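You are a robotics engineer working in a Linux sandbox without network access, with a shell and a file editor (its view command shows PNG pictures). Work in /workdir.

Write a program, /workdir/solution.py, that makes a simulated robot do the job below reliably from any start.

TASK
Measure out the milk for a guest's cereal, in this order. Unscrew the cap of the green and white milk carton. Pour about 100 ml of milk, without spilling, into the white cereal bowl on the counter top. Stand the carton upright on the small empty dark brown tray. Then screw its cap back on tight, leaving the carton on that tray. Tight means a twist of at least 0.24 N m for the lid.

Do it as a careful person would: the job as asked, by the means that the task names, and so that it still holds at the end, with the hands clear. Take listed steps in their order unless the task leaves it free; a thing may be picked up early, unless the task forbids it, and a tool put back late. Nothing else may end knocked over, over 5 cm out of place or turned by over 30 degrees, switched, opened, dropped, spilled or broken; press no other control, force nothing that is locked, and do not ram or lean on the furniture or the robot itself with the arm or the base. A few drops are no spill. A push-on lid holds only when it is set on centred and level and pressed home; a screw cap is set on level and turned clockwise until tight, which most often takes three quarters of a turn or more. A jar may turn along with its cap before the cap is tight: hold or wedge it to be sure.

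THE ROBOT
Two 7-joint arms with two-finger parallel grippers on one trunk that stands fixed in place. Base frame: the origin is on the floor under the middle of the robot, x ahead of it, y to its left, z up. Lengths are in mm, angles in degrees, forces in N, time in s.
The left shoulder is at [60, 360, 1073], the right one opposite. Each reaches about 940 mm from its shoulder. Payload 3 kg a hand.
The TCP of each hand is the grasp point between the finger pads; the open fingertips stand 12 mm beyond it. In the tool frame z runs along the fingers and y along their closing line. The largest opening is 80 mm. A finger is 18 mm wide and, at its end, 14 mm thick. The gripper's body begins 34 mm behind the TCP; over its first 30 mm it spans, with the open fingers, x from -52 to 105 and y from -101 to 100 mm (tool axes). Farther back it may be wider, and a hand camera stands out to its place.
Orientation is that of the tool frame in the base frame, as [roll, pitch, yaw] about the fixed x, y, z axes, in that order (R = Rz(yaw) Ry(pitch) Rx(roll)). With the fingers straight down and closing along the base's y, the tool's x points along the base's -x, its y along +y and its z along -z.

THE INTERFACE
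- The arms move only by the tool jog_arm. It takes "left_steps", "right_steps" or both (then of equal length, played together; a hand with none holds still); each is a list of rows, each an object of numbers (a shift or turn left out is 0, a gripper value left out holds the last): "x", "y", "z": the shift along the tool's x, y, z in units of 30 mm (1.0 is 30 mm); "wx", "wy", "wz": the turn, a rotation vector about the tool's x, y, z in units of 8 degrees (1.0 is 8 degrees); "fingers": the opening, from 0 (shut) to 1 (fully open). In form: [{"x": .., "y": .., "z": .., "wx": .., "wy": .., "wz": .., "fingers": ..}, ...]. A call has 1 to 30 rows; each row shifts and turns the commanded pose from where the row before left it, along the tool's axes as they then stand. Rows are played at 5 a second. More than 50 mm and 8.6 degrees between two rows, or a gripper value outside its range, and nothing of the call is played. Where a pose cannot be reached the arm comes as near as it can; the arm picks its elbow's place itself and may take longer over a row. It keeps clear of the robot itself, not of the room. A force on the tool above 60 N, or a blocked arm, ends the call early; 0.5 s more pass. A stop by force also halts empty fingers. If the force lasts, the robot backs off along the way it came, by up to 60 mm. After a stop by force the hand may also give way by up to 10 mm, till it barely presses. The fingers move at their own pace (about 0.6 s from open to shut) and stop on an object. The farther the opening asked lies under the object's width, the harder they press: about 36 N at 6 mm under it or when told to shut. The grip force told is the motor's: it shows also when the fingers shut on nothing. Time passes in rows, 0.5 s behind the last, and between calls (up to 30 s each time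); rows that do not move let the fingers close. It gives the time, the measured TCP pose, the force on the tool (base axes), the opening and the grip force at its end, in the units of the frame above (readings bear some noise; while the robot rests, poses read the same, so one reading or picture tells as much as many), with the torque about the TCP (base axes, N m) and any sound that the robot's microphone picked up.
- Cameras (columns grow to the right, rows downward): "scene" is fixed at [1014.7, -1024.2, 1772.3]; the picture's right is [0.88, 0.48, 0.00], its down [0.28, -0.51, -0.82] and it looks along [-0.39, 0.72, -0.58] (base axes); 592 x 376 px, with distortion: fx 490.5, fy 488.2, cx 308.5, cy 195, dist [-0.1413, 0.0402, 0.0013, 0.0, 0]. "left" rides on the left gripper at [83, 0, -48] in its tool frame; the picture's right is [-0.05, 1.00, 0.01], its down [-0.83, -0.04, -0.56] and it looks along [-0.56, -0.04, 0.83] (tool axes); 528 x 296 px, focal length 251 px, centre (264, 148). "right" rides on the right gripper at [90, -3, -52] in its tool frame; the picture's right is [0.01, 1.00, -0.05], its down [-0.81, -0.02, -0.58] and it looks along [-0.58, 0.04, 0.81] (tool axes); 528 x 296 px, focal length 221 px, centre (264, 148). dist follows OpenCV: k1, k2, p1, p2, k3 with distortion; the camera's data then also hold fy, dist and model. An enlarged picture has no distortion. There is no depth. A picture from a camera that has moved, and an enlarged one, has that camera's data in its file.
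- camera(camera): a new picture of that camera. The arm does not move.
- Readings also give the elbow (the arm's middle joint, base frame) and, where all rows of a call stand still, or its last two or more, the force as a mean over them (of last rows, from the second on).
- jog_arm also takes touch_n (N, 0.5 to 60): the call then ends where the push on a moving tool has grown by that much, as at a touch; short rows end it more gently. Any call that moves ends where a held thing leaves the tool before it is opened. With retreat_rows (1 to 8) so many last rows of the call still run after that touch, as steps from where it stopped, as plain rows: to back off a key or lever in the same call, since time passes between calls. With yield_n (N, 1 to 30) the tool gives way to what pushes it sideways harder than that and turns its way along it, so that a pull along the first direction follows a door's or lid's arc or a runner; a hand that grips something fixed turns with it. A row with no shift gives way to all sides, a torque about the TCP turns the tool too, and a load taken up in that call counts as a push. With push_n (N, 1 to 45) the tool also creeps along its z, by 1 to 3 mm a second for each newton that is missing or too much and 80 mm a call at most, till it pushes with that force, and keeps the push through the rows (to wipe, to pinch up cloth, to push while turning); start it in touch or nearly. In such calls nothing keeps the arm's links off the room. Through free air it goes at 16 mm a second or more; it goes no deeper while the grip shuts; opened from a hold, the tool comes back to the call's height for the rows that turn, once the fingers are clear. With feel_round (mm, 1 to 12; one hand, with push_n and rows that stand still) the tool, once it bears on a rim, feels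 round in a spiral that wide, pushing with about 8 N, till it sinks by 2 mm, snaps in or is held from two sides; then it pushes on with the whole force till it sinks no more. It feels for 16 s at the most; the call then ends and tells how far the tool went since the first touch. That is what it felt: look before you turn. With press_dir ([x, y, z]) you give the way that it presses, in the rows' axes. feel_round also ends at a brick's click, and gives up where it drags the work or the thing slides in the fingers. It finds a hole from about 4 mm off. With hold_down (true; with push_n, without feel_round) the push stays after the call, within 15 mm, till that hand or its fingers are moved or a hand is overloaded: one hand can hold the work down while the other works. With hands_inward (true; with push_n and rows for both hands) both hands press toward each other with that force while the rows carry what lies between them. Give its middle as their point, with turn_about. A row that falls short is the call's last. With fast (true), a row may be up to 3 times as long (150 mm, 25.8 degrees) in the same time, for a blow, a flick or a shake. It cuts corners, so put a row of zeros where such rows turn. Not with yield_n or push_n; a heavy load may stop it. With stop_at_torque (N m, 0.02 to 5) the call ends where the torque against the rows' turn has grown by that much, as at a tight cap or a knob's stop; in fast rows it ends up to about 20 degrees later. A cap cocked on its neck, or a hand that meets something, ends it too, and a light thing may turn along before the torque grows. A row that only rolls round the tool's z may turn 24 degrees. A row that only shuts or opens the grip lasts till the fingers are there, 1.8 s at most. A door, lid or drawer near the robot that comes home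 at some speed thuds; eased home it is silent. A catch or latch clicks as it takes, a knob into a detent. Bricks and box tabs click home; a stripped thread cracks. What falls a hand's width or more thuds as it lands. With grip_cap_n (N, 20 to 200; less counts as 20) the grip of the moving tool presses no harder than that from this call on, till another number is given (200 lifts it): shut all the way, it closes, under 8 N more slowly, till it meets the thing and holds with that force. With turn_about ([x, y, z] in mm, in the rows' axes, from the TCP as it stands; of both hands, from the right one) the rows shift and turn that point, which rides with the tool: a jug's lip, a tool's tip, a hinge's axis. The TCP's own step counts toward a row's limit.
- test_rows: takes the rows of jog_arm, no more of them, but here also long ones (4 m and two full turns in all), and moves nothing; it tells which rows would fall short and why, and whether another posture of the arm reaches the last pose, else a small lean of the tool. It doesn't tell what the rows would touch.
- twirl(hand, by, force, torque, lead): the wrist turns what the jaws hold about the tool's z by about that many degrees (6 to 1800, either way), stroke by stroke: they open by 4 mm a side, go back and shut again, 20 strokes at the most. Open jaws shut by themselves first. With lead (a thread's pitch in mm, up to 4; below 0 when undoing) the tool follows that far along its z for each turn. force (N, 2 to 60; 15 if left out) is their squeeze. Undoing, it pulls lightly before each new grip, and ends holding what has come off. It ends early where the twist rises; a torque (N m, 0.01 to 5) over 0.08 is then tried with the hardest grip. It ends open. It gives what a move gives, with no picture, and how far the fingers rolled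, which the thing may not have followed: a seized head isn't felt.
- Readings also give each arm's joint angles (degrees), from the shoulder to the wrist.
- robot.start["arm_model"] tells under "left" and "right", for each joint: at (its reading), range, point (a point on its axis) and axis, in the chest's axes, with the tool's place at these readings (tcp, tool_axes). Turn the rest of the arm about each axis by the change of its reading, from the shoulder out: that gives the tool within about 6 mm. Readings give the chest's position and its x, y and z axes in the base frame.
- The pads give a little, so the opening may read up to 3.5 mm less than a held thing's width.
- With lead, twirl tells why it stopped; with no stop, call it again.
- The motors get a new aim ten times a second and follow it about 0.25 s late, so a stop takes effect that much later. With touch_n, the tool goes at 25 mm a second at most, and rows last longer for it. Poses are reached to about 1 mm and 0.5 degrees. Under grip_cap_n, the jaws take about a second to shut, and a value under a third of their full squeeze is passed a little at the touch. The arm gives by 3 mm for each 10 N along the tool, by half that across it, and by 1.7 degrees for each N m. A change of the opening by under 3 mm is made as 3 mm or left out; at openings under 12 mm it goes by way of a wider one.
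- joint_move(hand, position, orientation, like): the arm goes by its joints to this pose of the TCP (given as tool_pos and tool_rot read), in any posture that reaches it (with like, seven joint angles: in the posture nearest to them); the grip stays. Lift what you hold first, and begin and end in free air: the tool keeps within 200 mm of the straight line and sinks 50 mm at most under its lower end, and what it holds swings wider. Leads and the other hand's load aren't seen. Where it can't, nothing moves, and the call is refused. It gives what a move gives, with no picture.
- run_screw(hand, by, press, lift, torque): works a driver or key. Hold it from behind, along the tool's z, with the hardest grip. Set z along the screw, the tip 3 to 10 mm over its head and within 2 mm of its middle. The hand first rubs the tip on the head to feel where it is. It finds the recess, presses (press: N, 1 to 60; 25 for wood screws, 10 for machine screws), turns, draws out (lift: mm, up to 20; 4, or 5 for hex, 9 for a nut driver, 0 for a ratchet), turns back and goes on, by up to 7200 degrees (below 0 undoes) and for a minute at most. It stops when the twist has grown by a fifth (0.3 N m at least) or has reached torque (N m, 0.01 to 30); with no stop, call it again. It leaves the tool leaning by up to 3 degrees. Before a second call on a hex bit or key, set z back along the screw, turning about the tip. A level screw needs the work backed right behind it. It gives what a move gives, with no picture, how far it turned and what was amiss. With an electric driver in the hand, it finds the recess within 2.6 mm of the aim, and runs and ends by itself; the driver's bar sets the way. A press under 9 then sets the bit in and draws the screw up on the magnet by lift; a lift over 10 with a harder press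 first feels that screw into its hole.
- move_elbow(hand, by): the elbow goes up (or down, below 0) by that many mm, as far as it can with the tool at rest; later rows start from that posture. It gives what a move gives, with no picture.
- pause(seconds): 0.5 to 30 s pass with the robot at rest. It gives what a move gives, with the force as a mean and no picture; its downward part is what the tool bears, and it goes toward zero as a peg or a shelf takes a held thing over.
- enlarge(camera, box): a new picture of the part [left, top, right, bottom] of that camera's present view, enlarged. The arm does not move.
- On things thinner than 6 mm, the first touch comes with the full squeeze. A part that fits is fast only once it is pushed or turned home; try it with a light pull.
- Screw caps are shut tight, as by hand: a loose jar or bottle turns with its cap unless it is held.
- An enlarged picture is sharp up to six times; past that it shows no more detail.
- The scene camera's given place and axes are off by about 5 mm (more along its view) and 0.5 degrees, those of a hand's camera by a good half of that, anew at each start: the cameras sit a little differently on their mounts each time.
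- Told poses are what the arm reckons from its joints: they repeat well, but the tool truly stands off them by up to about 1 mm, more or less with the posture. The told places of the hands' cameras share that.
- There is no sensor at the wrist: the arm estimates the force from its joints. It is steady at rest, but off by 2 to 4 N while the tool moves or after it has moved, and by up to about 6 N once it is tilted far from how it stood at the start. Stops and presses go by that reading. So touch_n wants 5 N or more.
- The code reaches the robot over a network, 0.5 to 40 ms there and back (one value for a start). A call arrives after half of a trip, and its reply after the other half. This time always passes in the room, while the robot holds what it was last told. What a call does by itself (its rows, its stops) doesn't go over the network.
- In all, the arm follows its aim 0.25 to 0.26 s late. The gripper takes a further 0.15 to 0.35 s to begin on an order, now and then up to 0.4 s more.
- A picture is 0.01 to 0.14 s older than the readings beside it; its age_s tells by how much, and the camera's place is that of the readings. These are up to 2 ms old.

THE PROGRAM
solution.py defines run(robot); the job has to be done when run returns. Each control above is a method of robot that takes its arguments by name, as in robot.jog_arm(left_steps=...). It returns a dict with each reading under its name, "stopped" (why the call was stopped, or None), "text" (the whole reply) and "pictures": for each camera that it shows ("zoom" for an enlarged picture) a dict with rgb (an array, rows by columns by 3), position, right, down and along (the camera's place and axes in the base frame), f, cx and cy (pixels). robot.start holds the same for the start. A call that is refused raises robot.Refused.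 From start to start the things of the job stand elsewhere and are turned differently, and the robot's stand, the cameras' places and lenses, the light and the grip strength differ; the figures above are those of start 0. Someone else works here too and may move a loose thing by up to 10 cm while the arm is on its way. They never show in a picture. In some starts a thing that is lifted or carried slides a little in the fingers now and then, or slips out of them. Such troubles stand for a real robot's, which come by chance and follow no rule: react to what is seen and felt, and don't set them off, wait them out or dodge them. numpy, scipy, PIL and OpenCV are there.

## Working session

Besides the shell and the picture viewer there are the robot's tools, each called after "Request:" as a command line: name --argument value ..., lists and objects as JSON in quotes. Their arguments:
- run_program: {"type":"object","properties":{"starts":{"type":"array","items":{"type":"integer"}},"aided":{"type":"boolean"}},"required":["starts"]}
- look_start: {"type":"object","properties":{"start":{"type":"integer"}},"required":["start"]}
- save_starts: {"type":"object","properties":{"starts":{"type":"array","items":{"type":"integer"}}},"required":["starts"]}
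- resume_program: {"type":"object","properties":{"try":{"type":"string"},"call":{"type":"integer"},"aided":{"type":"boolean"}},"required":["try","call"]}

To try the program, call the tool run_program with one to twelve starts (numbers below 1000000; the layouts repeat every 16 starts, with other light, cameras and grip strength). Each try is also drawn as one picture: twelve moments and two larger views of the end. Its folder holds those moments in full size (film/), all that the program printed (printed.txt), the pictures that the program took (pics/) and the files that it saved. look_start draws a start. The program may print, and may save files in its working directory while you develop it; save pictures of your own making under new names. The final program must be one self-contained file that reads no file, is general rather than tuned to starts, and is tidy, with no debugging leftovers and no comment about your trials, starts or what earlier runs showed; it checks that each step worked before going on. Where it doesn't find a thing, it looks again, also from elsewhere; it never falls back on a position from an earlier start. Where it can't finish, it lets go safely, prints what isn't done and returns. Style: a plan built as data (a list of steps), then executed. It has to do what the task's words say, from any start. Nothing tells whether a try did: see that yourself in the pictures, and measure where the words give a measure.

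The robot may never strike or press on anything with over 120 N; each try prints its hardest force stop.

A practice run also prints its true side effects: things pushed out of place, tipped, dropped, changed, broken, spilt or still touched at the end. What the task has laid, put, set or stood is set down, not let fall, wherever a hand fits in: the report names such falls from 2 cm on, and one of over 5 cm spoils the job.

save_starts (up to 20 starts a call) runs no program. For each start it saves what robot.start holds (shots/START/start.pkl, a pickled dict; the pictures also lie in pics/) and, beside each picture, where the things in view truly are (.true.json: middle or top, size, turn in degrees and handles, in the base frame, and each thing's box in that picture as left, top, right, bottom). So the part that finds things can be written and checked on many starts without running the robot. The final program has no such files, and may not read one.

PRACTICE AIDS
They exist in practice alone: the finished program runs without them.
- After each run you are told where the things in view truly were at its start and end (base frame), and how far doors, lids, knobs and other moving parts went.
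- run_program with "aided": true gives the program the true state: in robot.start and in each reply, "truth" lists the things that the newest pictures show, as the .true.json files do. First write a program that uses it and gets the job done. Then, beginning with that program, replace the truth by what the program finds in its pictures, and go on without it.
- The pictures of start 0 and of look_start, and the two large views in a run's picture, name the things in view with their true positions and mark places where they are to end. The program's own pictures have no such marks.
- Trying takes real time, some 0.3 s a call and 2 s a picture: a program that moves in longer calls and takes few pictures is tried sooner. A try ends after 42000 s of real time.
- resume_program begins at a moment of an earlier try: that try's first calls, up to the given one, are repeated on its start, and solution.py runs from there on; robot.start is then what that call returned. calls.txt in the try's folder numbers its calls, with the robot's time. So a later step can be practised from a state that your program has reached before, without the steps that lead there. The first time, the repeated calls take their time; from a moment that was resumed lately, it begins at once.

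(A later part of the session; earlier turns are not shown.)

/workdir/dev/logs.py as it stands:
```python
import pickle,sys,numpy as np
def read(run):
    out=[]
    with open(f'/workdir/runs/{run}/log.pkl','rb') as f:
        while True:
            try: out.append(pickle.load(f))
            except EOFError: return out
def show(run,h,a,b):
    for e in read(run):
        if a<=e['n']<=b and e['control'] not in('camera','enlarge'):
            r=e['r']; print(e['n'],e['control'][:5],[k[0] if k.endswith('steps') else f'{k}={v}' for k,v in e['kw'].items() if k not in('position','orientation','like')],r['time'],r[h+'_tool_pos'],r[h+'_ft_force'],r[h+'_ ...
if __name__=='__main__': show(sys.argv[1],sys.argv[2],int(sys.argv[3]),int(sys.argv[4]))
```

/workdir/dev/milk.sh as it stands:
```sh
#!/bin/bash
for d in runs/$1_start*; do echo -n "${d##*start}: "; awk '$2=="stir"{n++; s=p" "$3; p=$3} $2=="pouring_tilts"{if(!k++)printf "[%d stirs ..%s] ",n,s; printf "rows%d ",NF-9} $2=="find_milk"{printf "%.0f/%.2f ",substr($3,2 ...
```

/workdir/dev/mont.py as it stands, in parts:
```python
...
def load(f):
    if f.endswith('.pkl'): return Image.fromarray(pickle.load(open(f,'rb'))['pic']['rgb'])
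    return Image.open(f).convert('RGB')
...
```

View /workdir/pics/m.png

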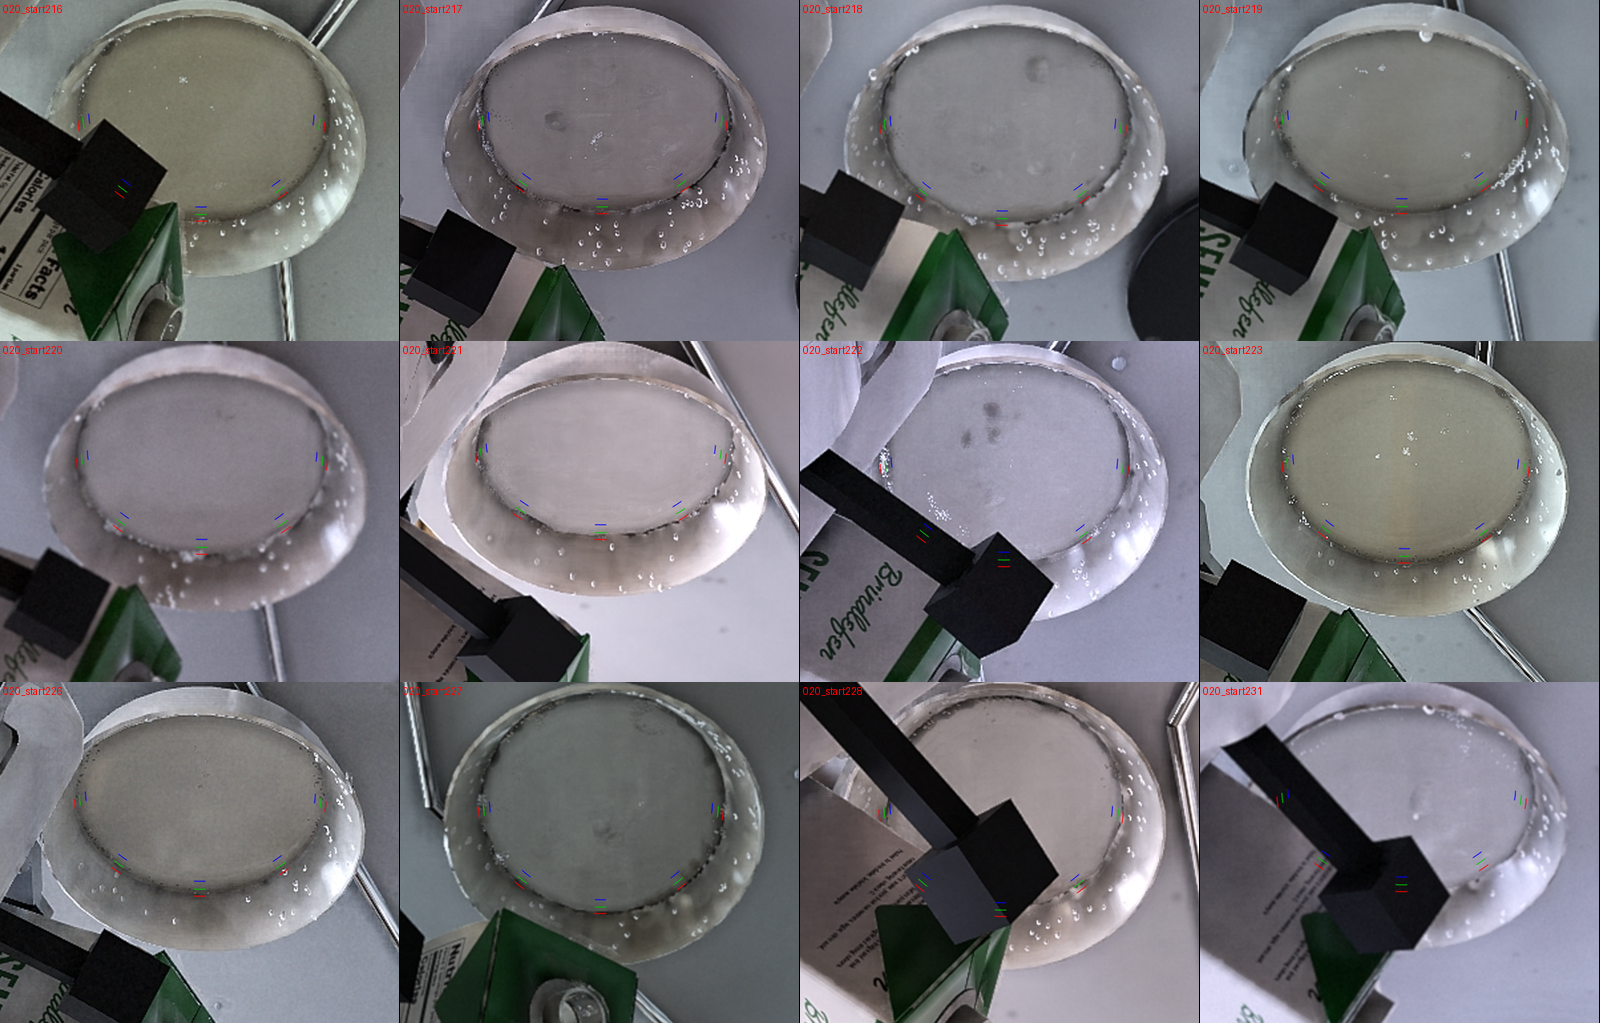

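```bash
cd /workdir
cat > /tmp/o.py <<'E'
exec(open('/workdir/dev/env.py').read())
T={216:(608,241,606,236),217:(652,69,636,68),218:(542,233,537,229),219:(579,249,571,247),220:(603,208,597,207),221:(585,110,580,108),222:(591,97,591,99),223:(607,137,598,138),226:(590,194,577,190),227:(426,399,418,393),228:(616,56,607,57),231:(567,282,558,281)}
for s,t in T.items():
    S={n:pickle.load(open(f'runs/020_start{s}/state_{n}.pkl','rb')) for n in ('survey','take_carton','unscrew_cap','stand_on_tray','screw_cap_on')}; t=np.array(t)
    print(s,'tray err survey',S['survey']['tray'][0][:2]-t[2:],'later',S['stand_on_tray']['tray'][0][:2]-t[2:],'true end - set foot',t[:2]-S['stand_on_tray']['carton'][0][:2],'spout - set',(S['screw_cap_on']['carton'][0]-S['stand_on_tray']['carton'][0]),'first spout - grip',(S['unscrew_cap']['carton'][0]-S['take_carton']['carton'][0])[:2])
E
python3 /tmp/o.py; python3 dev/logs.py 020_start227 right 124 133 | cut -c1-230
```

```text
216 tray err survey [ 0.5 -0.8] later [0.5 4.4] true end - set foot [0.7 0.4] spout - set [ 1.1 -0.6 -0.2] first spout - grip [ 1.9 -0.5]
217 tray err survey [1.5 1.3] later [2.6 4.1] true end - set foot [12.8 -3.1] spout - set [13.3 -3.2  0.5] first spout - grip [-86.4 -11. ]
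218 tray err survey [0.3 2.5] later [2.1 4.3] true end - set foot [ 2.7 -0.8] spout - set [ 2.9 -0.5  1.7] first spout - grip [ 3.5 -1. ]
219 tray err survey [3.1 4.5] later [5.2 2. ] true end - set foot [ 2.  -0.1] spout - set [ 3.3 -0.2  5.7] first spout - grip [ 2.5 -2.9]
220 tray err survey [-2.5 -2.3] later [-0.7 -0.5] true end - set foot [6.4 1.2] spout - set [ 5.8 -1.7  0.3] first spout - grip [ 0.4 -3.4]
221 tray err survey [0.5 0.3] later [2.7 2. ] true end - set foot [3.9 0.1] spout - set [ 3.3 -0.2  5.2] first spout - grip [ 1.3 -2. ]
222 tray err survey [2.8 0.2] later [-2.5  0.3] true end - set foot [ 2.3 -2.7] spout - set [ 1.9 -1.2  1.3] first spout - grip [ 1.5 -3.6]
223 tray err survey [-0.8 -2.3] later [-1.4  0.5] true end - set foot [ 9.5 -1.8] spout - set [ 8.9 -2.4 -1.4] first spout - grip [ 2.5 -4. ]
226 tray err survey [0.  1.5] later [1.6 4.8] true end - set foot [12.5 -2.2] spout - set [10.8 -3.1  2.1] first spout - grip [ 3.1 -1.1]
227 tray err survey [ 3.4 -2.7] later [4.2 3. ] true end - set foot [4.6 3.2] spout - set [ 3.4  1.  -3.5] first spout - grip [ 3.7 -0. ]
228 tray err survey [5.3 0.6] later [ 4.9 -2.3] true end - set foot [4.5 1.7] spout - set [3.9 0.5 6.5] first spout - grip [ 1.5 -2.1]
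231 tray err survey [5.  1.4] later [5.4 1.2] true end - set foot [ 3.4 -0.5] spout - set [ 4.8 -0.7  3.2] first spout - grip [2. 0.]
124 jog_a ['l'] 182.4 [416.5, 393.0, 1014.4] [1.3, 1.8, -2.2] 80.0 0.1 
125 jog_a ['l'] 184.2 [416.1, 392.8, 1014.7] [0.8, 1.0, -2.2] 80.0 0.1 
126 jog_a ['r'] 185.9 [342.7, 350.2, 1016.0] [3.1, 3.3, -3.2] 80.0 0.0 
127 jog_a ['r'] 186.9 [342.9, 349.9, 1052.1] [0.5, 1.6, -3.9] 80.0 0.1 
128 jog_a ['r'] 187.6 [342.8, 350.0, 1051.9] [0.4, 1.6, -4.1] 80.0 0.1 
129 jog_a ['l'] 189.2 [342.8, 350.0, 1051.9] [0.8, 1.4, -2.2] 80.0 0.0 
130 jog_a ['l'] 190.7 [342.7, 350.0, 1051.9] [0.2, 2.2, -2.8] 80.0 0.1 
131 jog_a ['l'] 192.3 [342.9, 350.1, 1051.7] [2.1, 2.8, -3.5] 80.0 0.0 
132 jog_a ['l'] 193.8 [342.7, 350.1, 1051.8] [1.5, 2.8, -2.8] 80.0 0.0 
133 jog_a ['r'] 194.6 [342.5, 349.8, 1062.6] [1.5, 2.5, -3.1] 80.0 0.1 
```

```bash
cd /workdir; ls dev; wc -l dev/*.py; cat dev/build.sh
```

```text
a_geom.py
b_milk.py
b_pic.py
b_see.py
build.sh
c_arm.py
cal.pkl
d_plan.py
dbg.py
e1.py
e2.py
e3.py
e4.py
e5.py
e_job.py
e_job_old.py
env.py
exlib.py
kin.py
logs.py
milk.sh
mk.sh
mont.py
ortho.py
study1.py
t_bowl.py
t_cap.py
t_flow.py
t_level.py
t_level2.py
t_mc.py
t_milk.py
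t_plan.py
t_pool.py
t_rim.py
t_seat.py
t_see.py
t_stir.py
t_under.py
x_cal.py
x_drop.py
x_dry.py
x_ids.py
x_pour.py
x_s1.py
x_s2.py
   115 dev/a_geom.py
    80 dev/b_milk.py
    64 dev/b_pic.py
   357 dev/b_see.py
   240 dev/c_arm.py
   220 dev/d_plan.py
    47 dev/dbg.py
    26 dev/e1.py
    13 dev/e2.py
    32 dev/e3.py
    21 dev/e4.py
    62 dev/e5.py
   730 dev/e_job.py
   441 dev/e_job_old.py
    27 dev/env.py
    58 dev/exlib.py
    74 dev/kin.py
    12 dev/logs.py
    16 dev/mont.py
     9 dev/ortho.py
    19 dev/study1.py
    18 dev/t_bowl.py
    13 dev/t_cap.py
    34 dev/t_flow.py
    40 dev/t_level.py
    36 dev/t_level2.py
    33 dev/t_mc.py
    18 dev/t_milk.py
    18 dev/t_plan.py
    29 dev/t_pool.py
    13 dev/t_rim.py
     6 dev/t_seat.py
    19 dev/t_see.py
    17 dev/t_stir.py
    20 dev/t_under.py
    40 dev/x_cal.py
    32 dev/x_drop.py
    51 dev/x_dry.py
     8 dev/x_ids.py
    28 dev/x_pour.py
     5 dev/x_s1.py
    15 dev/x_s2.py
  3156 total
#!/bin/bash
# build.sh [extra dev files...]
cd /workdir/dev; cat a_geom.py b_pic.py b_see.py b_milk.py c_arm.py d_plan.py e_job.py "$@" > ../solution.py; python3 -c "exec(open('/workdir/solution.py').read())"
```

```bash
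cd /workdir; cat dev/e_job.py
```

```text
# --------------------------------------------------------------------------
# The job. One hand, the holder, has the carton; the other, the capper, has the cap and watches.
# --------------------------------------------------------------------------

ATTEMPTS = 6
CARTON_FORCE = 20.0         # N; a hard grip would crush the carton
CAP_FORCE = 30.0
NO_FORCE_LIMIT = 200.0
CAP_OPENING = 44.0
THREAD_PITCH = 3.0
TIGHT_TORQUE = 0.45         # N m; well over the 0.24 asked for, as the twist is only estimated
LEAST_TURN = 200.0          # a cap that binds sooner than that sits cocked

# Where the pair of cameras stands to look over the counter, and where it aims.
LOOKOUTS = np.array([[[380, 0, 1450], [640, 0, 880]], [[350, 80, 1430], [580, 300, 880]],
                     [[350, -80, 1430], [580, -300, 880]], [[470, 0, 1440], [760, 0, 880]]], float)


def holds_cap(arm):
    return abs(arm.gap - 2 * CAP_RADIUS) < 4


class Job:
    """What is known of the things, and the steps that work on them."""

    def __init__(self, robot):
        self.link = Link(robot)
        self.arms = [Arm(self.link, "left"), Arm(self.link, "right")]
        self.capper = self.holder = None
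        self.counter = self.bowl = self.tray = None
        self.carton = None      # where it stands, or last stood
        self.bare_spot = None   # where it stood first
        self.held = None        # the carton as gripped, seen from the hand
        self.sag = 0.0          # how far it has slid down since
        self.gripped = self.lifted = False
        self.capped = True
        self.turned = 0.0       # how far the cap has been screwed on ...
        self.bound = False      # ... and whether it took the full twist then
        self.cap_lean = 0.0     # of the hand that picked the cap off the counter
        self.cap_awry = False   # held so that it can't go on the neck
        self.pour, self.milk = None, Milk()

    # ---- checks

    def knows_places(self):
        return self.holder is not None

    def holds_carton(self):
        return self.gripped and abs(self.holder.gap - 2 * CARTON_HALF + 2) < 7

    def cap_in_reach(self):
        return cap_posture(self.capper.model, self.carton.foot) is not None

    def is_open(self):
        return not self.capped

    def has_cap(self):
        return holds_cap(self.capper) and not self.cap_awry

    def has_poured(self):
        return self.milk.in_bowl > PORTION - LEEWAY

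    def is_on_tray(self):
        return not self.lifted and level_distance(self.carton.foot, self.tray.middle) < 15

    def is_tight(self):
        return self.capped and self.bound and self.turned > LEAST_TURN

    def is_finished(self):
        return not self.gripped and self.capped and tray_gap(self.carton.foot, self.tray) == 0

    # ---- looking

    @property
    def top(self):
        return self.carton.foot + TOP_HEIGHT * UP

    def in_the_way(self):
        """The shapes of the carton and the arm that holds it."""
        if not self.gripped:
            return [self.carton.foot + CARTON_SHAPE @ turn(UP, self.carton.yaw).T]
        pos, rot = self.holder.pose
        return [*(pos + laden_parts(self.sag) @ rot.T), *ball_shapes(self.holder.model.balls(self.holder.joints))]

    def view(self, place, reach, arm=None):
        """A close-up, by default from the capper, without what the carton and its arm cover."""
        return (arm or self.capper).close_up(place, reach).behind(self.in_the_way())

    def take_lookout(self, eye, aim):
        poses = {arm: arm.looking(eye + 170 * heading(90 * arm.side), aim + 60 * heading(90 * arm.side), 5)
                 for arm in self.arms}
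        for arm in sorted(self.arms, key=lambda arm: arm.side * (arm.pose[0][1] - poses[arm][0][1])):
            arm.follow(between(arm.pose, poses[arm], 45, 8))

    def close_fits(self, pictures, find, reach):
        """Where find sees its thing in the two hands' pictures: the thing and its match in a close-up."""
        roughs = [find(picture.behind(self.in_the_way()), self.counter)[0] for picture in pictures]
        return [find(self.view(rough[0], reach, arm), self.counter) for arm, rough in zip(self.arms, roughs) if rough]

    def survey(self):
        """Finds carton, bowl and tray, and gives the cap to the arm nearer to the tray."""
        bowls, trays = [], []
        for number, lookout in enumerate(LOOKOUTS):
            self.take_lookout(*lookout)
            if number == 0:
                for arm in self.arms:
                    arm.lens_error = find_lens_error(arm.close_up(arm.pose[0], 38).seen_from(arm.pose), arm.gap)
            pictures = [arm.picture() for arm in self.arms]
            self.carton = find_carton(pictures, True) or find_carton(pictures[::-1], True) or self.carton
            if self.carton is None:
                continue
            self.bare_spot, self.counter = self.carton.foot, self.carton.foot[2]
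            bowls += self.close_fits(pictures, find_bowl, 110)
            trays += self.close_fits(pictures, find_tray, 130)
            self.bowl, self.tray = best_fit(bowls, 0)[0], best_fit(trays, 0)[0]
            if self.bowl and self.tray:
                self.capper, self.holder = sorted(
                    self.arms, key=lambda arm: level_distance(arm.model.shoulder, self.tray.middle)
                    - level_distance(arm.model.shoulder, self.bowl.rim))
                return
        missing = [name for name in ("carton", "bowl", "tray") if getattr(self, name) is None]
        raise Failure(f"the {missing[0]} was not found")

    def stand_by(self, target, aside=330.0, ahead=585.0):
        """Takes the capper up to its own side, looking at the target."""
        capper = self.capper
        out = np.clip(capper.side * target[1] + aside, min(aside, 330), 560)
        capper.rise_to(self.counter + OVER_CARTON + 30)
        capper.go(capper.looking(np.array([ahead, capper.side * out, self.counter + 560]), target, 10))

    def look_past_carton(self, place):
        balls = laden_balls(self.holder.model, [self.holder.joints])
        self.capper.go(watching_pose(self.capper, place, balls, [balls] * 3) or self.capper.pose)

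    def look_for(self, name, find, place):
        """The bowl or the tray as the capper's camera shows it now: near its place, or from elsewhere."""
        for standpoint in ("here", "past the carton", (420, 400), (420, 620)):
            if standpoint == "past the carton":
                self.look_past_carton(place)
            elif standpoint != "here":
                self.stand_by(place, *standpoint)
            thing = find(self.view(place, 130), self.counter)[0]
            if thing is None or level_distance(thing[0], place) > 15:
                rough = find(self.view(place, 260), self.counter)[0] or thing
                thing = rough and find(self.view(rough[0], 130), self.counter)[0]
            if thing:
                return thing
        raise Failure(f"the {name} is not seen any more")

    def see_carton(self):
        """The carton as the capper's camera shows it now (or None), and the picture."""
        picture = self.capper.close_up(self.top, 70)
        carton, match = fit_carton([picture], self.carton, self.capped)
        if match < 0.75:
            picture = self.capper.close_up(self.top, 180)
            carton = find_carton([picture], self.capped, self.carton.foot[2])
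        return carton, picture

    def has_moved(self, carton, by):
        return level_distance(carton.foot, self.carton.foot) > by or abs(wrap(carton.yaw - self.carton.yaw, 90)) > 10

    def survey_again(self):
        """Takes the hands away and looks where the carton and the bowl are now."""
        self.park()
        for lookout in LOOKOUTS:
            self.take_lookout(*lookout)
            pictures = [arm.picture() for arm in self.arms]
            carton = find_carton(pictures, self.capped) or find_carton(pictures[::-1], self.capped)
            if carton:
                self.carton, self.capped = carton, wears_cap(pictures, carton)
                bowl = best_fit(self.close_fits(pictures, find_bowl, 110), 0)[0]
                if bowl and level_distance(bowl.rim, self.bowl.rim) < 150:
                    self.bowl = bowl
                return
        raise Failure("no upright carton is to be seen any more")

    # ---- taking, carrying and leaving the carton

    def choose_grip(self, carton):
        """A way to take the carton from which the bowl and the tray can be reached, or None."""
        model = self.holder.model
        for grip in grips(model, carton, self.bowl):
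            if self.has_poured():
                return grip
            ways = pours(model, grip.holding, self.counter, self.bowl)
            if ways and stands(model, ways[0].holding, self.counter, self.bowl, self.tray, self.capper.model):
                return grip
        return None

    def take_carton(self):
        if self.gripped:
            return
        grip = self.choose_grip(self.carton)
        if grip is None or grip.ease < AWKWARD:
            self.turn_carton()
            grip = self.choose_grip(self.carton)
        if grip is None:
            raise Failure("the carton, bowl and tray can't all be reached")
        self.reach_for_carton(grip)

    def turn_carton(self):
        """Has the other hand, if it can, turn the carton so that the holder takes it with ease."""
        (foot, yaw), model, found = self.carton, self.capper.model, []
        afterward = {by: self.choose_grip(Carton(foot, yaw + by)) for by in range(-60, 61, 10)}
        for grip, by in itertools.product(grips(model, self.carton, self.bowl), filter(afterward.get, afterward)):
            ease = rate(model, grip.holding, way_out(foot, grip.yaw + by), self.counter, self.bowl)[0]
            found.append(((grip, by), min(ease, afterward[by].ease) - 0.03 * abs(by)))
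        best = best_fit(found, AWKWARD)[0]
        if best is None:
            return
        grip, by = best
        self.capper, self.holder = self.holder, self.capper
        try:
            self.reach_for_carton(grip)
            self.move_carton(self.carton.foot, grip.yaw + by)
        finally:
            self.park()
            self.capper, self.holder = self.holder, self.capper

    def reach_for_carton(self, grip):
        """Grips the standing carton; both cameras watch on the way that it stays where it is."""
        holder = self.holder
        self.stand_by(self.top, 420, 400)
        if holder.gap < 78:
            holder.set_gap(80)
        holder.swing(grip.posture)
        pictures = []
        for up in (190, 110):
            holder.go(grip_pose(self.carton.foot, grip.yaw, STAND_OFF, up))
            pictures.append(holder.close_up(self.top, 70))
            carton, match = fit_carton(pictures, self.carton, self.capped)
            if match < 0.65 or self.has_moved(carton, 20):
                raise Failure("the carton does not stay in one place")
            self.carton = carton
        yaw = grip.yaw + wrap(self.carton.yaw - grip.yaw, 90)
        for back, up in ((STAND_OFF, 20), (55, 0), (0, 0)):
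            pose = grip_pose(self.carton.foot, yaw, back, up)
            holder.feel(pose, 9, step=5)
            carton = self.see_carton()[0]
            if not holder.is_at(pose) or (carton and self.has_moved(carton, 12)):
                holder.feel(grip_pose(self.carton.foot, yaw, STAND_OFF, up), 15, step=5)
                raise Failure("the fingers did not get round the carton")
        self.shut_on_carton()

    def shut_on_carton(self):
        quarter_turns = round((self.carton.yaw - bearing(self.holder.pose[1][:, 2])) / 90)
        self.held = Carton(np.array([GRIP_SHORT, 0, -GRIP_HEIGHT]), 90.0 * quarter_turns)
        self.gripped, self.sag = True, 0.0
        self.holder.grip(CARTON_FORCE)
        self.check_hold()

    def check_hold(self):
        if not self.holds_carton():
            pose = self.holder.pose
            self.carton = Carton(at_height(held_foot(pose), self.counter), bearing(pose[1][:, 2]) + self.held.yaw)
            self.lifted = False
            raise Failure("the carton is not between the fingers")

    def carry(self, way):
        stopped = self.holder.follow(way)
        if stopped:
            self.link.wait()
        self.check_hold()
        if not self.holder.is_at(way[-1]):
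            raise Failure(f"the carton could not be carried all the way ({stopped or 'out of reach'})")

    def see_sag(self):
        pos, rot = self.holder.pose
        self.sag = find_sag(self.holder.picture().seen_from((pos, rot @ fingers_level(0).T)), self.held)

    def lift_carton(self, height=CARRY_HEIGHT):
        """Brings the carton's foot to that height over the counter, however far it has slid in the fingers."""
        for _ in range(ATTEMPTS):
            self.see_sag()
            if self.sag > 45 and level_distance(held_foot(self.holder.pose), self.carton.foot) < 10:
                self.set_carton_down(self.carton.foot[2])
            self.lifted = True
            (pos, rot), z = self.holder.pose, self.counter + GRIP_HEIGHT + self.sag + height
            if pos[2] > z - 4:
                return
            self.carry(between((pos, rot), (at_height(pos, z), rot), 12, 5, eased=True))
        raise Failure("the carton keeps sliding through the fingers")

    def set_carton_down(self, floor):
        """Lowers the carton till it is borne, lets it stand by itself, and takes hold of it again."""
        holder = self.holder
        pos, rot = holder.pose
        for _ in range(ATTEMPTS):
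            height = holder.pose[0][2]
            touched = holder.feel((at_height(pos, floor + GRIP_HEIGHT - 14), rot), 6, step=1.5)
            self.check_hold()
            if touched and height - holder.pose[0][2] < 0.6:
                break
        else:
            raise Failure("the carton did not come to stand on anything")
        self.lifted = False
        holder.set_gap(80)
        holder.go((at_height(holder.pose[0], floor + GRIP_HEIGHT), rot), step=8)
        self.carton = Carton(held_foot(holder.pose), bearing(rot[:, 2]) + self.held.yaw)
        self.shut_on_carton()

    def move_carton(self, foot, yaw):
        """Stands the held carton at foot, with the hand pointing along yaw."""
        self.lift_carton()
        pos, rot = grip_pose(foot, yaw)
        self.carry(carry_way(self.holder.pose, (at_height(pos, self.holder.pose[0][2]), rot), self.bowl))
        self.set_carton_down(foot[2])

    def put_back(self):
        """Stands a lifted carton where it last stood."""
        if self.lifted:
            if self.tilt > 5:
                self.tip_gently(0)
            self.stand_by(self.carton.foot)
            self.move_carton(self.carton.foot, self.carton.yaw - self.held.yaw)

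    def bring_within_reach(self):
        """Moves the carton to a free spot nearer to the capper."""
        self.take_carton()
        holder, model = self.holder, self.capper.model
        inward, yaw = bearing(model.shoulder - self.carton.foot), bearing(holder.pose[1][:, 2])
< truncated lines 323-383 >
...fingers did not get round the cap")

    def seat_cap(self):
        """Presses the held cap on the neck; if it stays up on the rim, feels round for its seat."""
        capper = self.capper
        capper.go(self.over_spout(17), step=10)
        capper.jog([{}] * 12, push_n=8)
        if capper.pose[0][2] > self.over_spout(5)[0][2]:
            capper.jog([{}] * 12, push_n=8, feel_round=5)

    def turn_cap(self, by):
        """Turns the cap, clockwise till it binds, or (below 0) till it comes off."""
        options = dict(lead=THREAD_PITCH, torque=TIGHT_TORQUE) if by > 0 else dict(lead=-THREAD_PITCH / 3)
        stopped, turned = self.capper.twirl(by, force=CAP_FORCE, **options)
        self.capped, self.bound = "come off" not in stopped, "torque asked for" in stopped
        self.turned = max(self.turned + turned, 0.0) * self.capped

    def unscrew_cap(self):
        self.take_carton()
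        self.locate_spout()
        if self.capped:
            self.reach_round_cap()
            self.turn_cap(-1080)
        if self.capped:
            self.turn_cap(180)      # frees a cap that is jammed at the start of its thread
        self.leave_spout()

    def screw_cap_on(self):
        """Sets the cap on the neck and turns it tight; one that has bound too soon is taken off first."""
        if self.capped and self.bound:
            self.unscrew_cap()
        if not (self.capped or self.has_cap()):
            self.fetch_cap()
        self.take_carton()
        self.locate_spout()
        if self.has_cap():
            self.seat_cap()
        elif self.capped:
            self.reach_round_cap()
        if self.capped or self.has_cap():
            self.turn_cap(900)
        self.leave_spout()

    # ---- a cap that has slipped from the fingers

    def search_cap(self):
        for eye, aim in LOOKOUTS:
            self.take_lookout(eye, aim)
            for arm in self.arms:
                for place in cap_places(self.view(aim, 200, arm), self.counter):
                    cap = find_cap(self.view(place, 40, arm), self.counter)
                    if cap:
                        self.park()
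                        return cap
        raise Failure("the cap has slipped from the fingers and is not to be found")

    def pick_cap(self, cap):
        """Picks the cap up from above, with the hand and the lean that suit best; finds its height by touch."""
        arms = (self.capper, self.holder) if cap.upright else (self.holder, self.capper)
        for self.cap_lean, arm in itertools.product((0, 18), arms):
            rot = picking_turn(arm.model, cap.middle, self.cap_lean, self.bowl, self.carton)
            if rot is not None:
                break
        else:
            raise Failure("the cap has slipped from the fingers and lies where neither hand gets at it")
        arm.set_gap(CAP_OPENING)
        for up in (OVER_CARTON, 60):
            arm.go((cap.middle + up * UP, rot))
        picture = self.view(cap.middle, 40, arm)
        cap = find_cap(picture, self.counter)
        if cap is None:
            raise Failure("the cap is not where it lay")
        arm.go((cap.middle + 28 * UP, rot))
        arm.feel((cap.middle - 8 * UP, rot), 6, step=1.5)
        height = arm.pose[0][2]
        cap = find_cap(picture, height - FINGERTIPS) or cap
        arm.go((at_height(cap.middle, height + 1), rot))
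        self.cap_awry = self.cap_lean > 0 or cap.upright != (arm is self.capper)
        arm.grip(NO_FORCE_LIMIT)
        arm.rise_to(self.counter + SWING_HEIGHT)

    def lay_cap_down(self, arm):
        """Lays the held cap on a free spot of the counter that both hands reach."""
        for part, end in itertools.product(np.linspace(0, 1, 11), (self.tray.middle, self.bowl.rim)):
            place = at_height(self.bare_spot + part * (end - self.bare_spot), self.counter)
            turns = [picking_turn(other.model, place, lean, self.bowl, self.carton)
                     for other, lean in ((arm, self.cap_lean), (self.capper, 0), (self.holder, 0))]
            on_rim = tray_gap(place, self.tray) < 30 < level_distance(place, self.tray.middle) + 15
            if not on_rim and all(rot is not None for rot in turns):
                for up in (OVER_CARTON, 40):
                    arm.go((place + up * UP, turns[0]))
                arm.feel((place, turns[0]), 6, step=2)
                arm.set_gap(CAP_OPENING)
                arm.rise_to(self.counter + SWING_HEIGHT)
                return
        raise Failure("there is no free spot for the cap")

    def free_hands(self):
        """Sets down what the hands hold and takes them away."""
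        self.park()
        for arm in self.arms:
            if arm.is_holding:
                self.lay_cap_down(arm)
                self.park()

    def pass_cap(self):
        """Passes the cap from the holder to the capper, which turns it over."""
        def facing(arm, back):
            rot = fingers_level(-90 * arm.side) @ turn(UP, 90 * arm.side if arm is holder else 0)
            return np.array([520, 0, self.counter + SWING_HEIGHT]) - back * rot[:, 2], rot

        capper, holder = self.capper, self.holder
        capper.set_gap(CAP_OPENING)
        for arm, back in ((holder, 100), (capper, 100), (holder, 0), (capper, 45)):
            arm.go(facing(arm, back))
        capper.feel(facing(capper, 9), 9)
        capper.grip(NO_FORCE_LIMIT)
        if holds_cap(capper):
            holder.set_gap(CAP_OPENING)
        capper.go(facing(capper, 100), step=15)

    def fetch_cap(self):
        """Gets the cap back into the capper: straight from the counter, or upside down by way of the holder."""
        for _ in range(3):
            self.free_hands()
            self.pick_cap(self.search_cap())
            if holds_cap(self.holder) and not self.cap_awry:
                self.pass_cap()
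            if self.has_cap():
                self.park()
                return
        raise Failure("the cap could not be picked up")

    # ---- pouring

    @property
    def tilt(self):
        return math.degrees(math.acos(min(self.holder.pose[1][2, 0], 1)))

    def tipped(self, tilts):
        return [pour_pose(self.bowl, self.counter, self.pour.yaw, self.pour.side, tilt, self.sag) for tilt in tilts]

    def tip(self, tilts):
        """Takes the carton through the tilts, one a row."""
        self.milk.note_tilts(self.link.time, tilts)
        self.carry(self.tipped(tilts))

    def tip_gently(self, tilt):
        rows = 3 + round(abs(tilt - self.tilt) / 5)
        self.tip(self.tilt + (tilt - self.tilt) * (1 - np.cos(np.linspace(0, np.pi, rows + 1)[1:])) / 2)

    def choose_pour(self):
        """Sets the way to pour and gives the pose from which the capper can watch it."""
        model, joints = self.holder.model, self.holder.joints
        for self.pour in pours(model, joints, self.counter, self.bowl):
            postures = model.track(joints, self.pour.way[::-3][::-1] + self.tipped((25, 50, 65, 80)))
            if postures:
                passing = laden_balls(model, postures)
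                watch = watching_pose(self.capper, self.bowl.rim, np.vstack([passing, passing + [0, 0, 30, 0]]),
                                      [laden_balls(model, [joints]), laden_balls(model, postures[-2:])])
                if watch:
                    return watch
        raise Failure("there is no way to pour into the bowl and watch it")

    def see_bowl(self):
        """A close-up of the bowl's place, and the bowl if it is there (else None)."""
        picture = self.view(self.bowl.rim + 8 * UP, 82)
        bowl, match = fit_rim(picture, self.bowl)
        return picture, (bowl if match > 0.28 and level_distance(bowl.rim, self.bowl.rim) < 12 else None)

    def watch_bowl(self):
        picture, bowl = self.see_bowl()
        if bowl is None:
            raise Failure("the bowl does not stay in one place")
        return picture

    def carry_to_bowl(self):
        holder, capper = self.holder, self.capper
        for _ in range(ATTEMPTS):
            watch = self.choose_pour()
            capper.go(watch)
            planned, self.bowl = self.bowl, self.see_bowl()[1] or self.look_for("bowl", find_bowl, self.bowl.rim)
            if level_distance(planned.rim, self.bowl.rim) < 15:
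                capper.go(watch)
                self.lift_carton()
                self.carry(carry_way(holder.pose, self.tipped([0])[0], self.bowl))
                bowl = self.see_bowl()[1]
                if bowl:
                    self.bowl = bowl
                    return
        raise Failure("the bowl does not stay in one place")

    def find_brink(self):
        """Tips the carton on step by step till the first milk shows in the bowl, which tells how full it is."""
        tilt, before, calm = self.tilt, self.watch_bowl(), [0.015]
        while tilt < 98:
            if len(calm) % 3 == 0:
                self.see_sag()
            tilt = min(tilt + 7, tilt_for(volume_for(tilt, 0), SEARCH_HEAD))
            self.tip([tilt])
            picture = self.watch_bowl()
            change = stir(before, picture, self.bowl)
            if change > max(0.05, 2.2 * np.median(calm)):
                self.milk.in_carton = volume_for(tilt, FIRST_HEAD)
                return
            before, calm = picture, calm + [change]
        raise Failure("no milk comes out of the carton")

    def measure_milk(self, first, expected):
        """Reads the level in the bowl; if that is unclear, goes by whether the bowl has changed since first."""
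        pictures = []
        while len(pictures) < 7:
            self.link.wait()
            pictures.append(self.watch_bowl())
            amount, clarity = find_milk(pictures[-3:], self.bowl)
            if len(pictures) > 1 and clarity > 0.15:
                break
        else:
            amount = expected if stir(first, pictures[-1], self.bowl) > 0.035 else self.milk.in_bowl
        self.milk.found_in_bowl(amount)

    def pour_milk(self):
        """Pours in parts, measuring the bowl after each."""
        milk = self.milk
        self.take_carton()
        self.carry_to_bowl()
        first = self.watch_bowl()
        if max(milk.tilts) > 0:
            self.measure_milk(first, milk.in_bowl)
        for _ in range(ATTEMPTS):
            if self.has_poured():
                break
            self.see_sag()
            self.tip_gently(tilt_for(milk.in_carton, -5))
            if milk.in_bowl < LEEWAY:
                self.find_brink()
            amount = min(PORTION - milk.in_bowl, MOST_AT_ONCE)
            self.tip(pouring_tilts(milk.in_carton, amount, self.tilt))
            self.measure_milk(first, milk.in_bowl + amount)
        self.see_sag()
        self.tip_gently(0)

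    # ---- the tray

    def tray_is_there(self):
        tray, match = fit_tray(self.view(self.tray.middle, 130), self.tray, 0.2)
        return match > 0.6 and level_distance(tray.middle, self.tray.middle) < 8

    def cap_lies_by_tray(self):
        return not self.has_cap() and any(
            level_distance(place, self.tray.middle) < min(170, level_distance(place, self.carton.foot))
            for place in cap_places(self.view(self.tray.middle, 170), self.counter))

    def stand_on_tray(self):
        holder = self.holder
        self.stand_by(self.tray.middle + 120 * UP)
        if self.cap_lies_by_tray():
            self.fetch_cap()
        self.take_carton()
        for _ in range(ATTEMPTS):
            self.stand_by(self.tray.middle + 120 * UP)
            self.tray = self.look_for("tray", find_tray, self.tray.middle)
            self.lift_carton()
            ways = stands(holder.model, holder.joints, self.counter, self.bowl, self.tray, self.capper.model)
            if not ways:
                raise Failure("the tray can't be reached")
            way = [holder.pose] + ways[0].way
            near = max(1, [tray_gap(held_foot(pose), self.tray) < 90 for pose in way].index(True))
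            self.carry(way[:near])
            self.lift_carton(CARRY_HEIGHT + 8)
            over = [(at_height(pos, holder.pose[0][2]), rot) for pos, rot in way[near - 1:]]
            self.carry(over)
            if self.tray_is_there():
                self.set_carton_down(self.counter + TRAY_FLOOR)
                if self.tray_is_there():
                    return
                self.lift_carton(CARRY_HEIGHT + 8)
            self.carry([(at_height(pos, holder.pose[0][2]), rot) for pos, rot in over[::-1]])
        raise Failure("the tray does not stay in one place")

    # ---- the end

    def clear_hands(self):
        self.leave_carton()
        carton, picture = self.see_carton()
        if carton is None:
            raise Failure("no upright carton is to be seen any more")
        self.carton, self.capped = carton, wears_cap([picture], carton)

    def recover(self):
        """Gets back to a standing carton whose place is known."""
        if self.lifted:
            self.put_back()
        elif self.knows_places():
            self.survey_again()

    def give_up(self):
        with contextlib.suppress(Failure):
            if self.knows_places():
                self.free_hands()


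# --------------------------------------------------------------------------
# The plan
# --------------------------------------------------------------------------

Step = namedtuple("Step", "name do is_done")

PLAN = [
    Step("find the carton, the bowl and the tray", Job.survey, Job.knows_places),
    Step("take hold of the carton", Job.take_carton, Job.holds_carton),
    Step("bring the carton within reach of both hands", Job.bring_within_reach, Job.cap_in_reach),
    Step("unscrew the cap", Job.unscrew_cap, Job.is_open),
    Step("pour 100 ml of milk into the bowl", Job.pour_milk, Job.has_poured),
    Step("stand the carton on the tray", Job.stand_on_tray, Job.is_on_tray),
    Step("screw the cap on tight", Job.screw_cap_on, Job.is_tight),
    Step("leave the carton, shut, on the tray", Job.clear_hands, Job.is_finished),
]


def perform(job, step):
    """Works at a step till its check holds; after a failure, gets back to a known state first."""
    trouble = None
    for _ in range(ATTEMPTS):
        try:
            if trouble:
                job.recover()
            if not step.is_done(job):
                step.do(job)
            if step.is_done(job):
                return
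            trouble = None
        except Failure as failure:
            trouble = failure
    raise trouble or Failure("it did not work out in several attempts")


def run(robot):
    job = Job(robot)
    for number, step in enumerate(PLAN):
        try:
            perform(job, step)
        except Failure as failure:
            job.give_up()
            print(f"Could not {step.name}: {failure}.")
            print("Not done:", "; ".join(rest.name for rest in PLAN[number:]))
            return
    print(f"Done, with about {job.milk.in_bowl:.0f} ml of milk in the bowl.")
```

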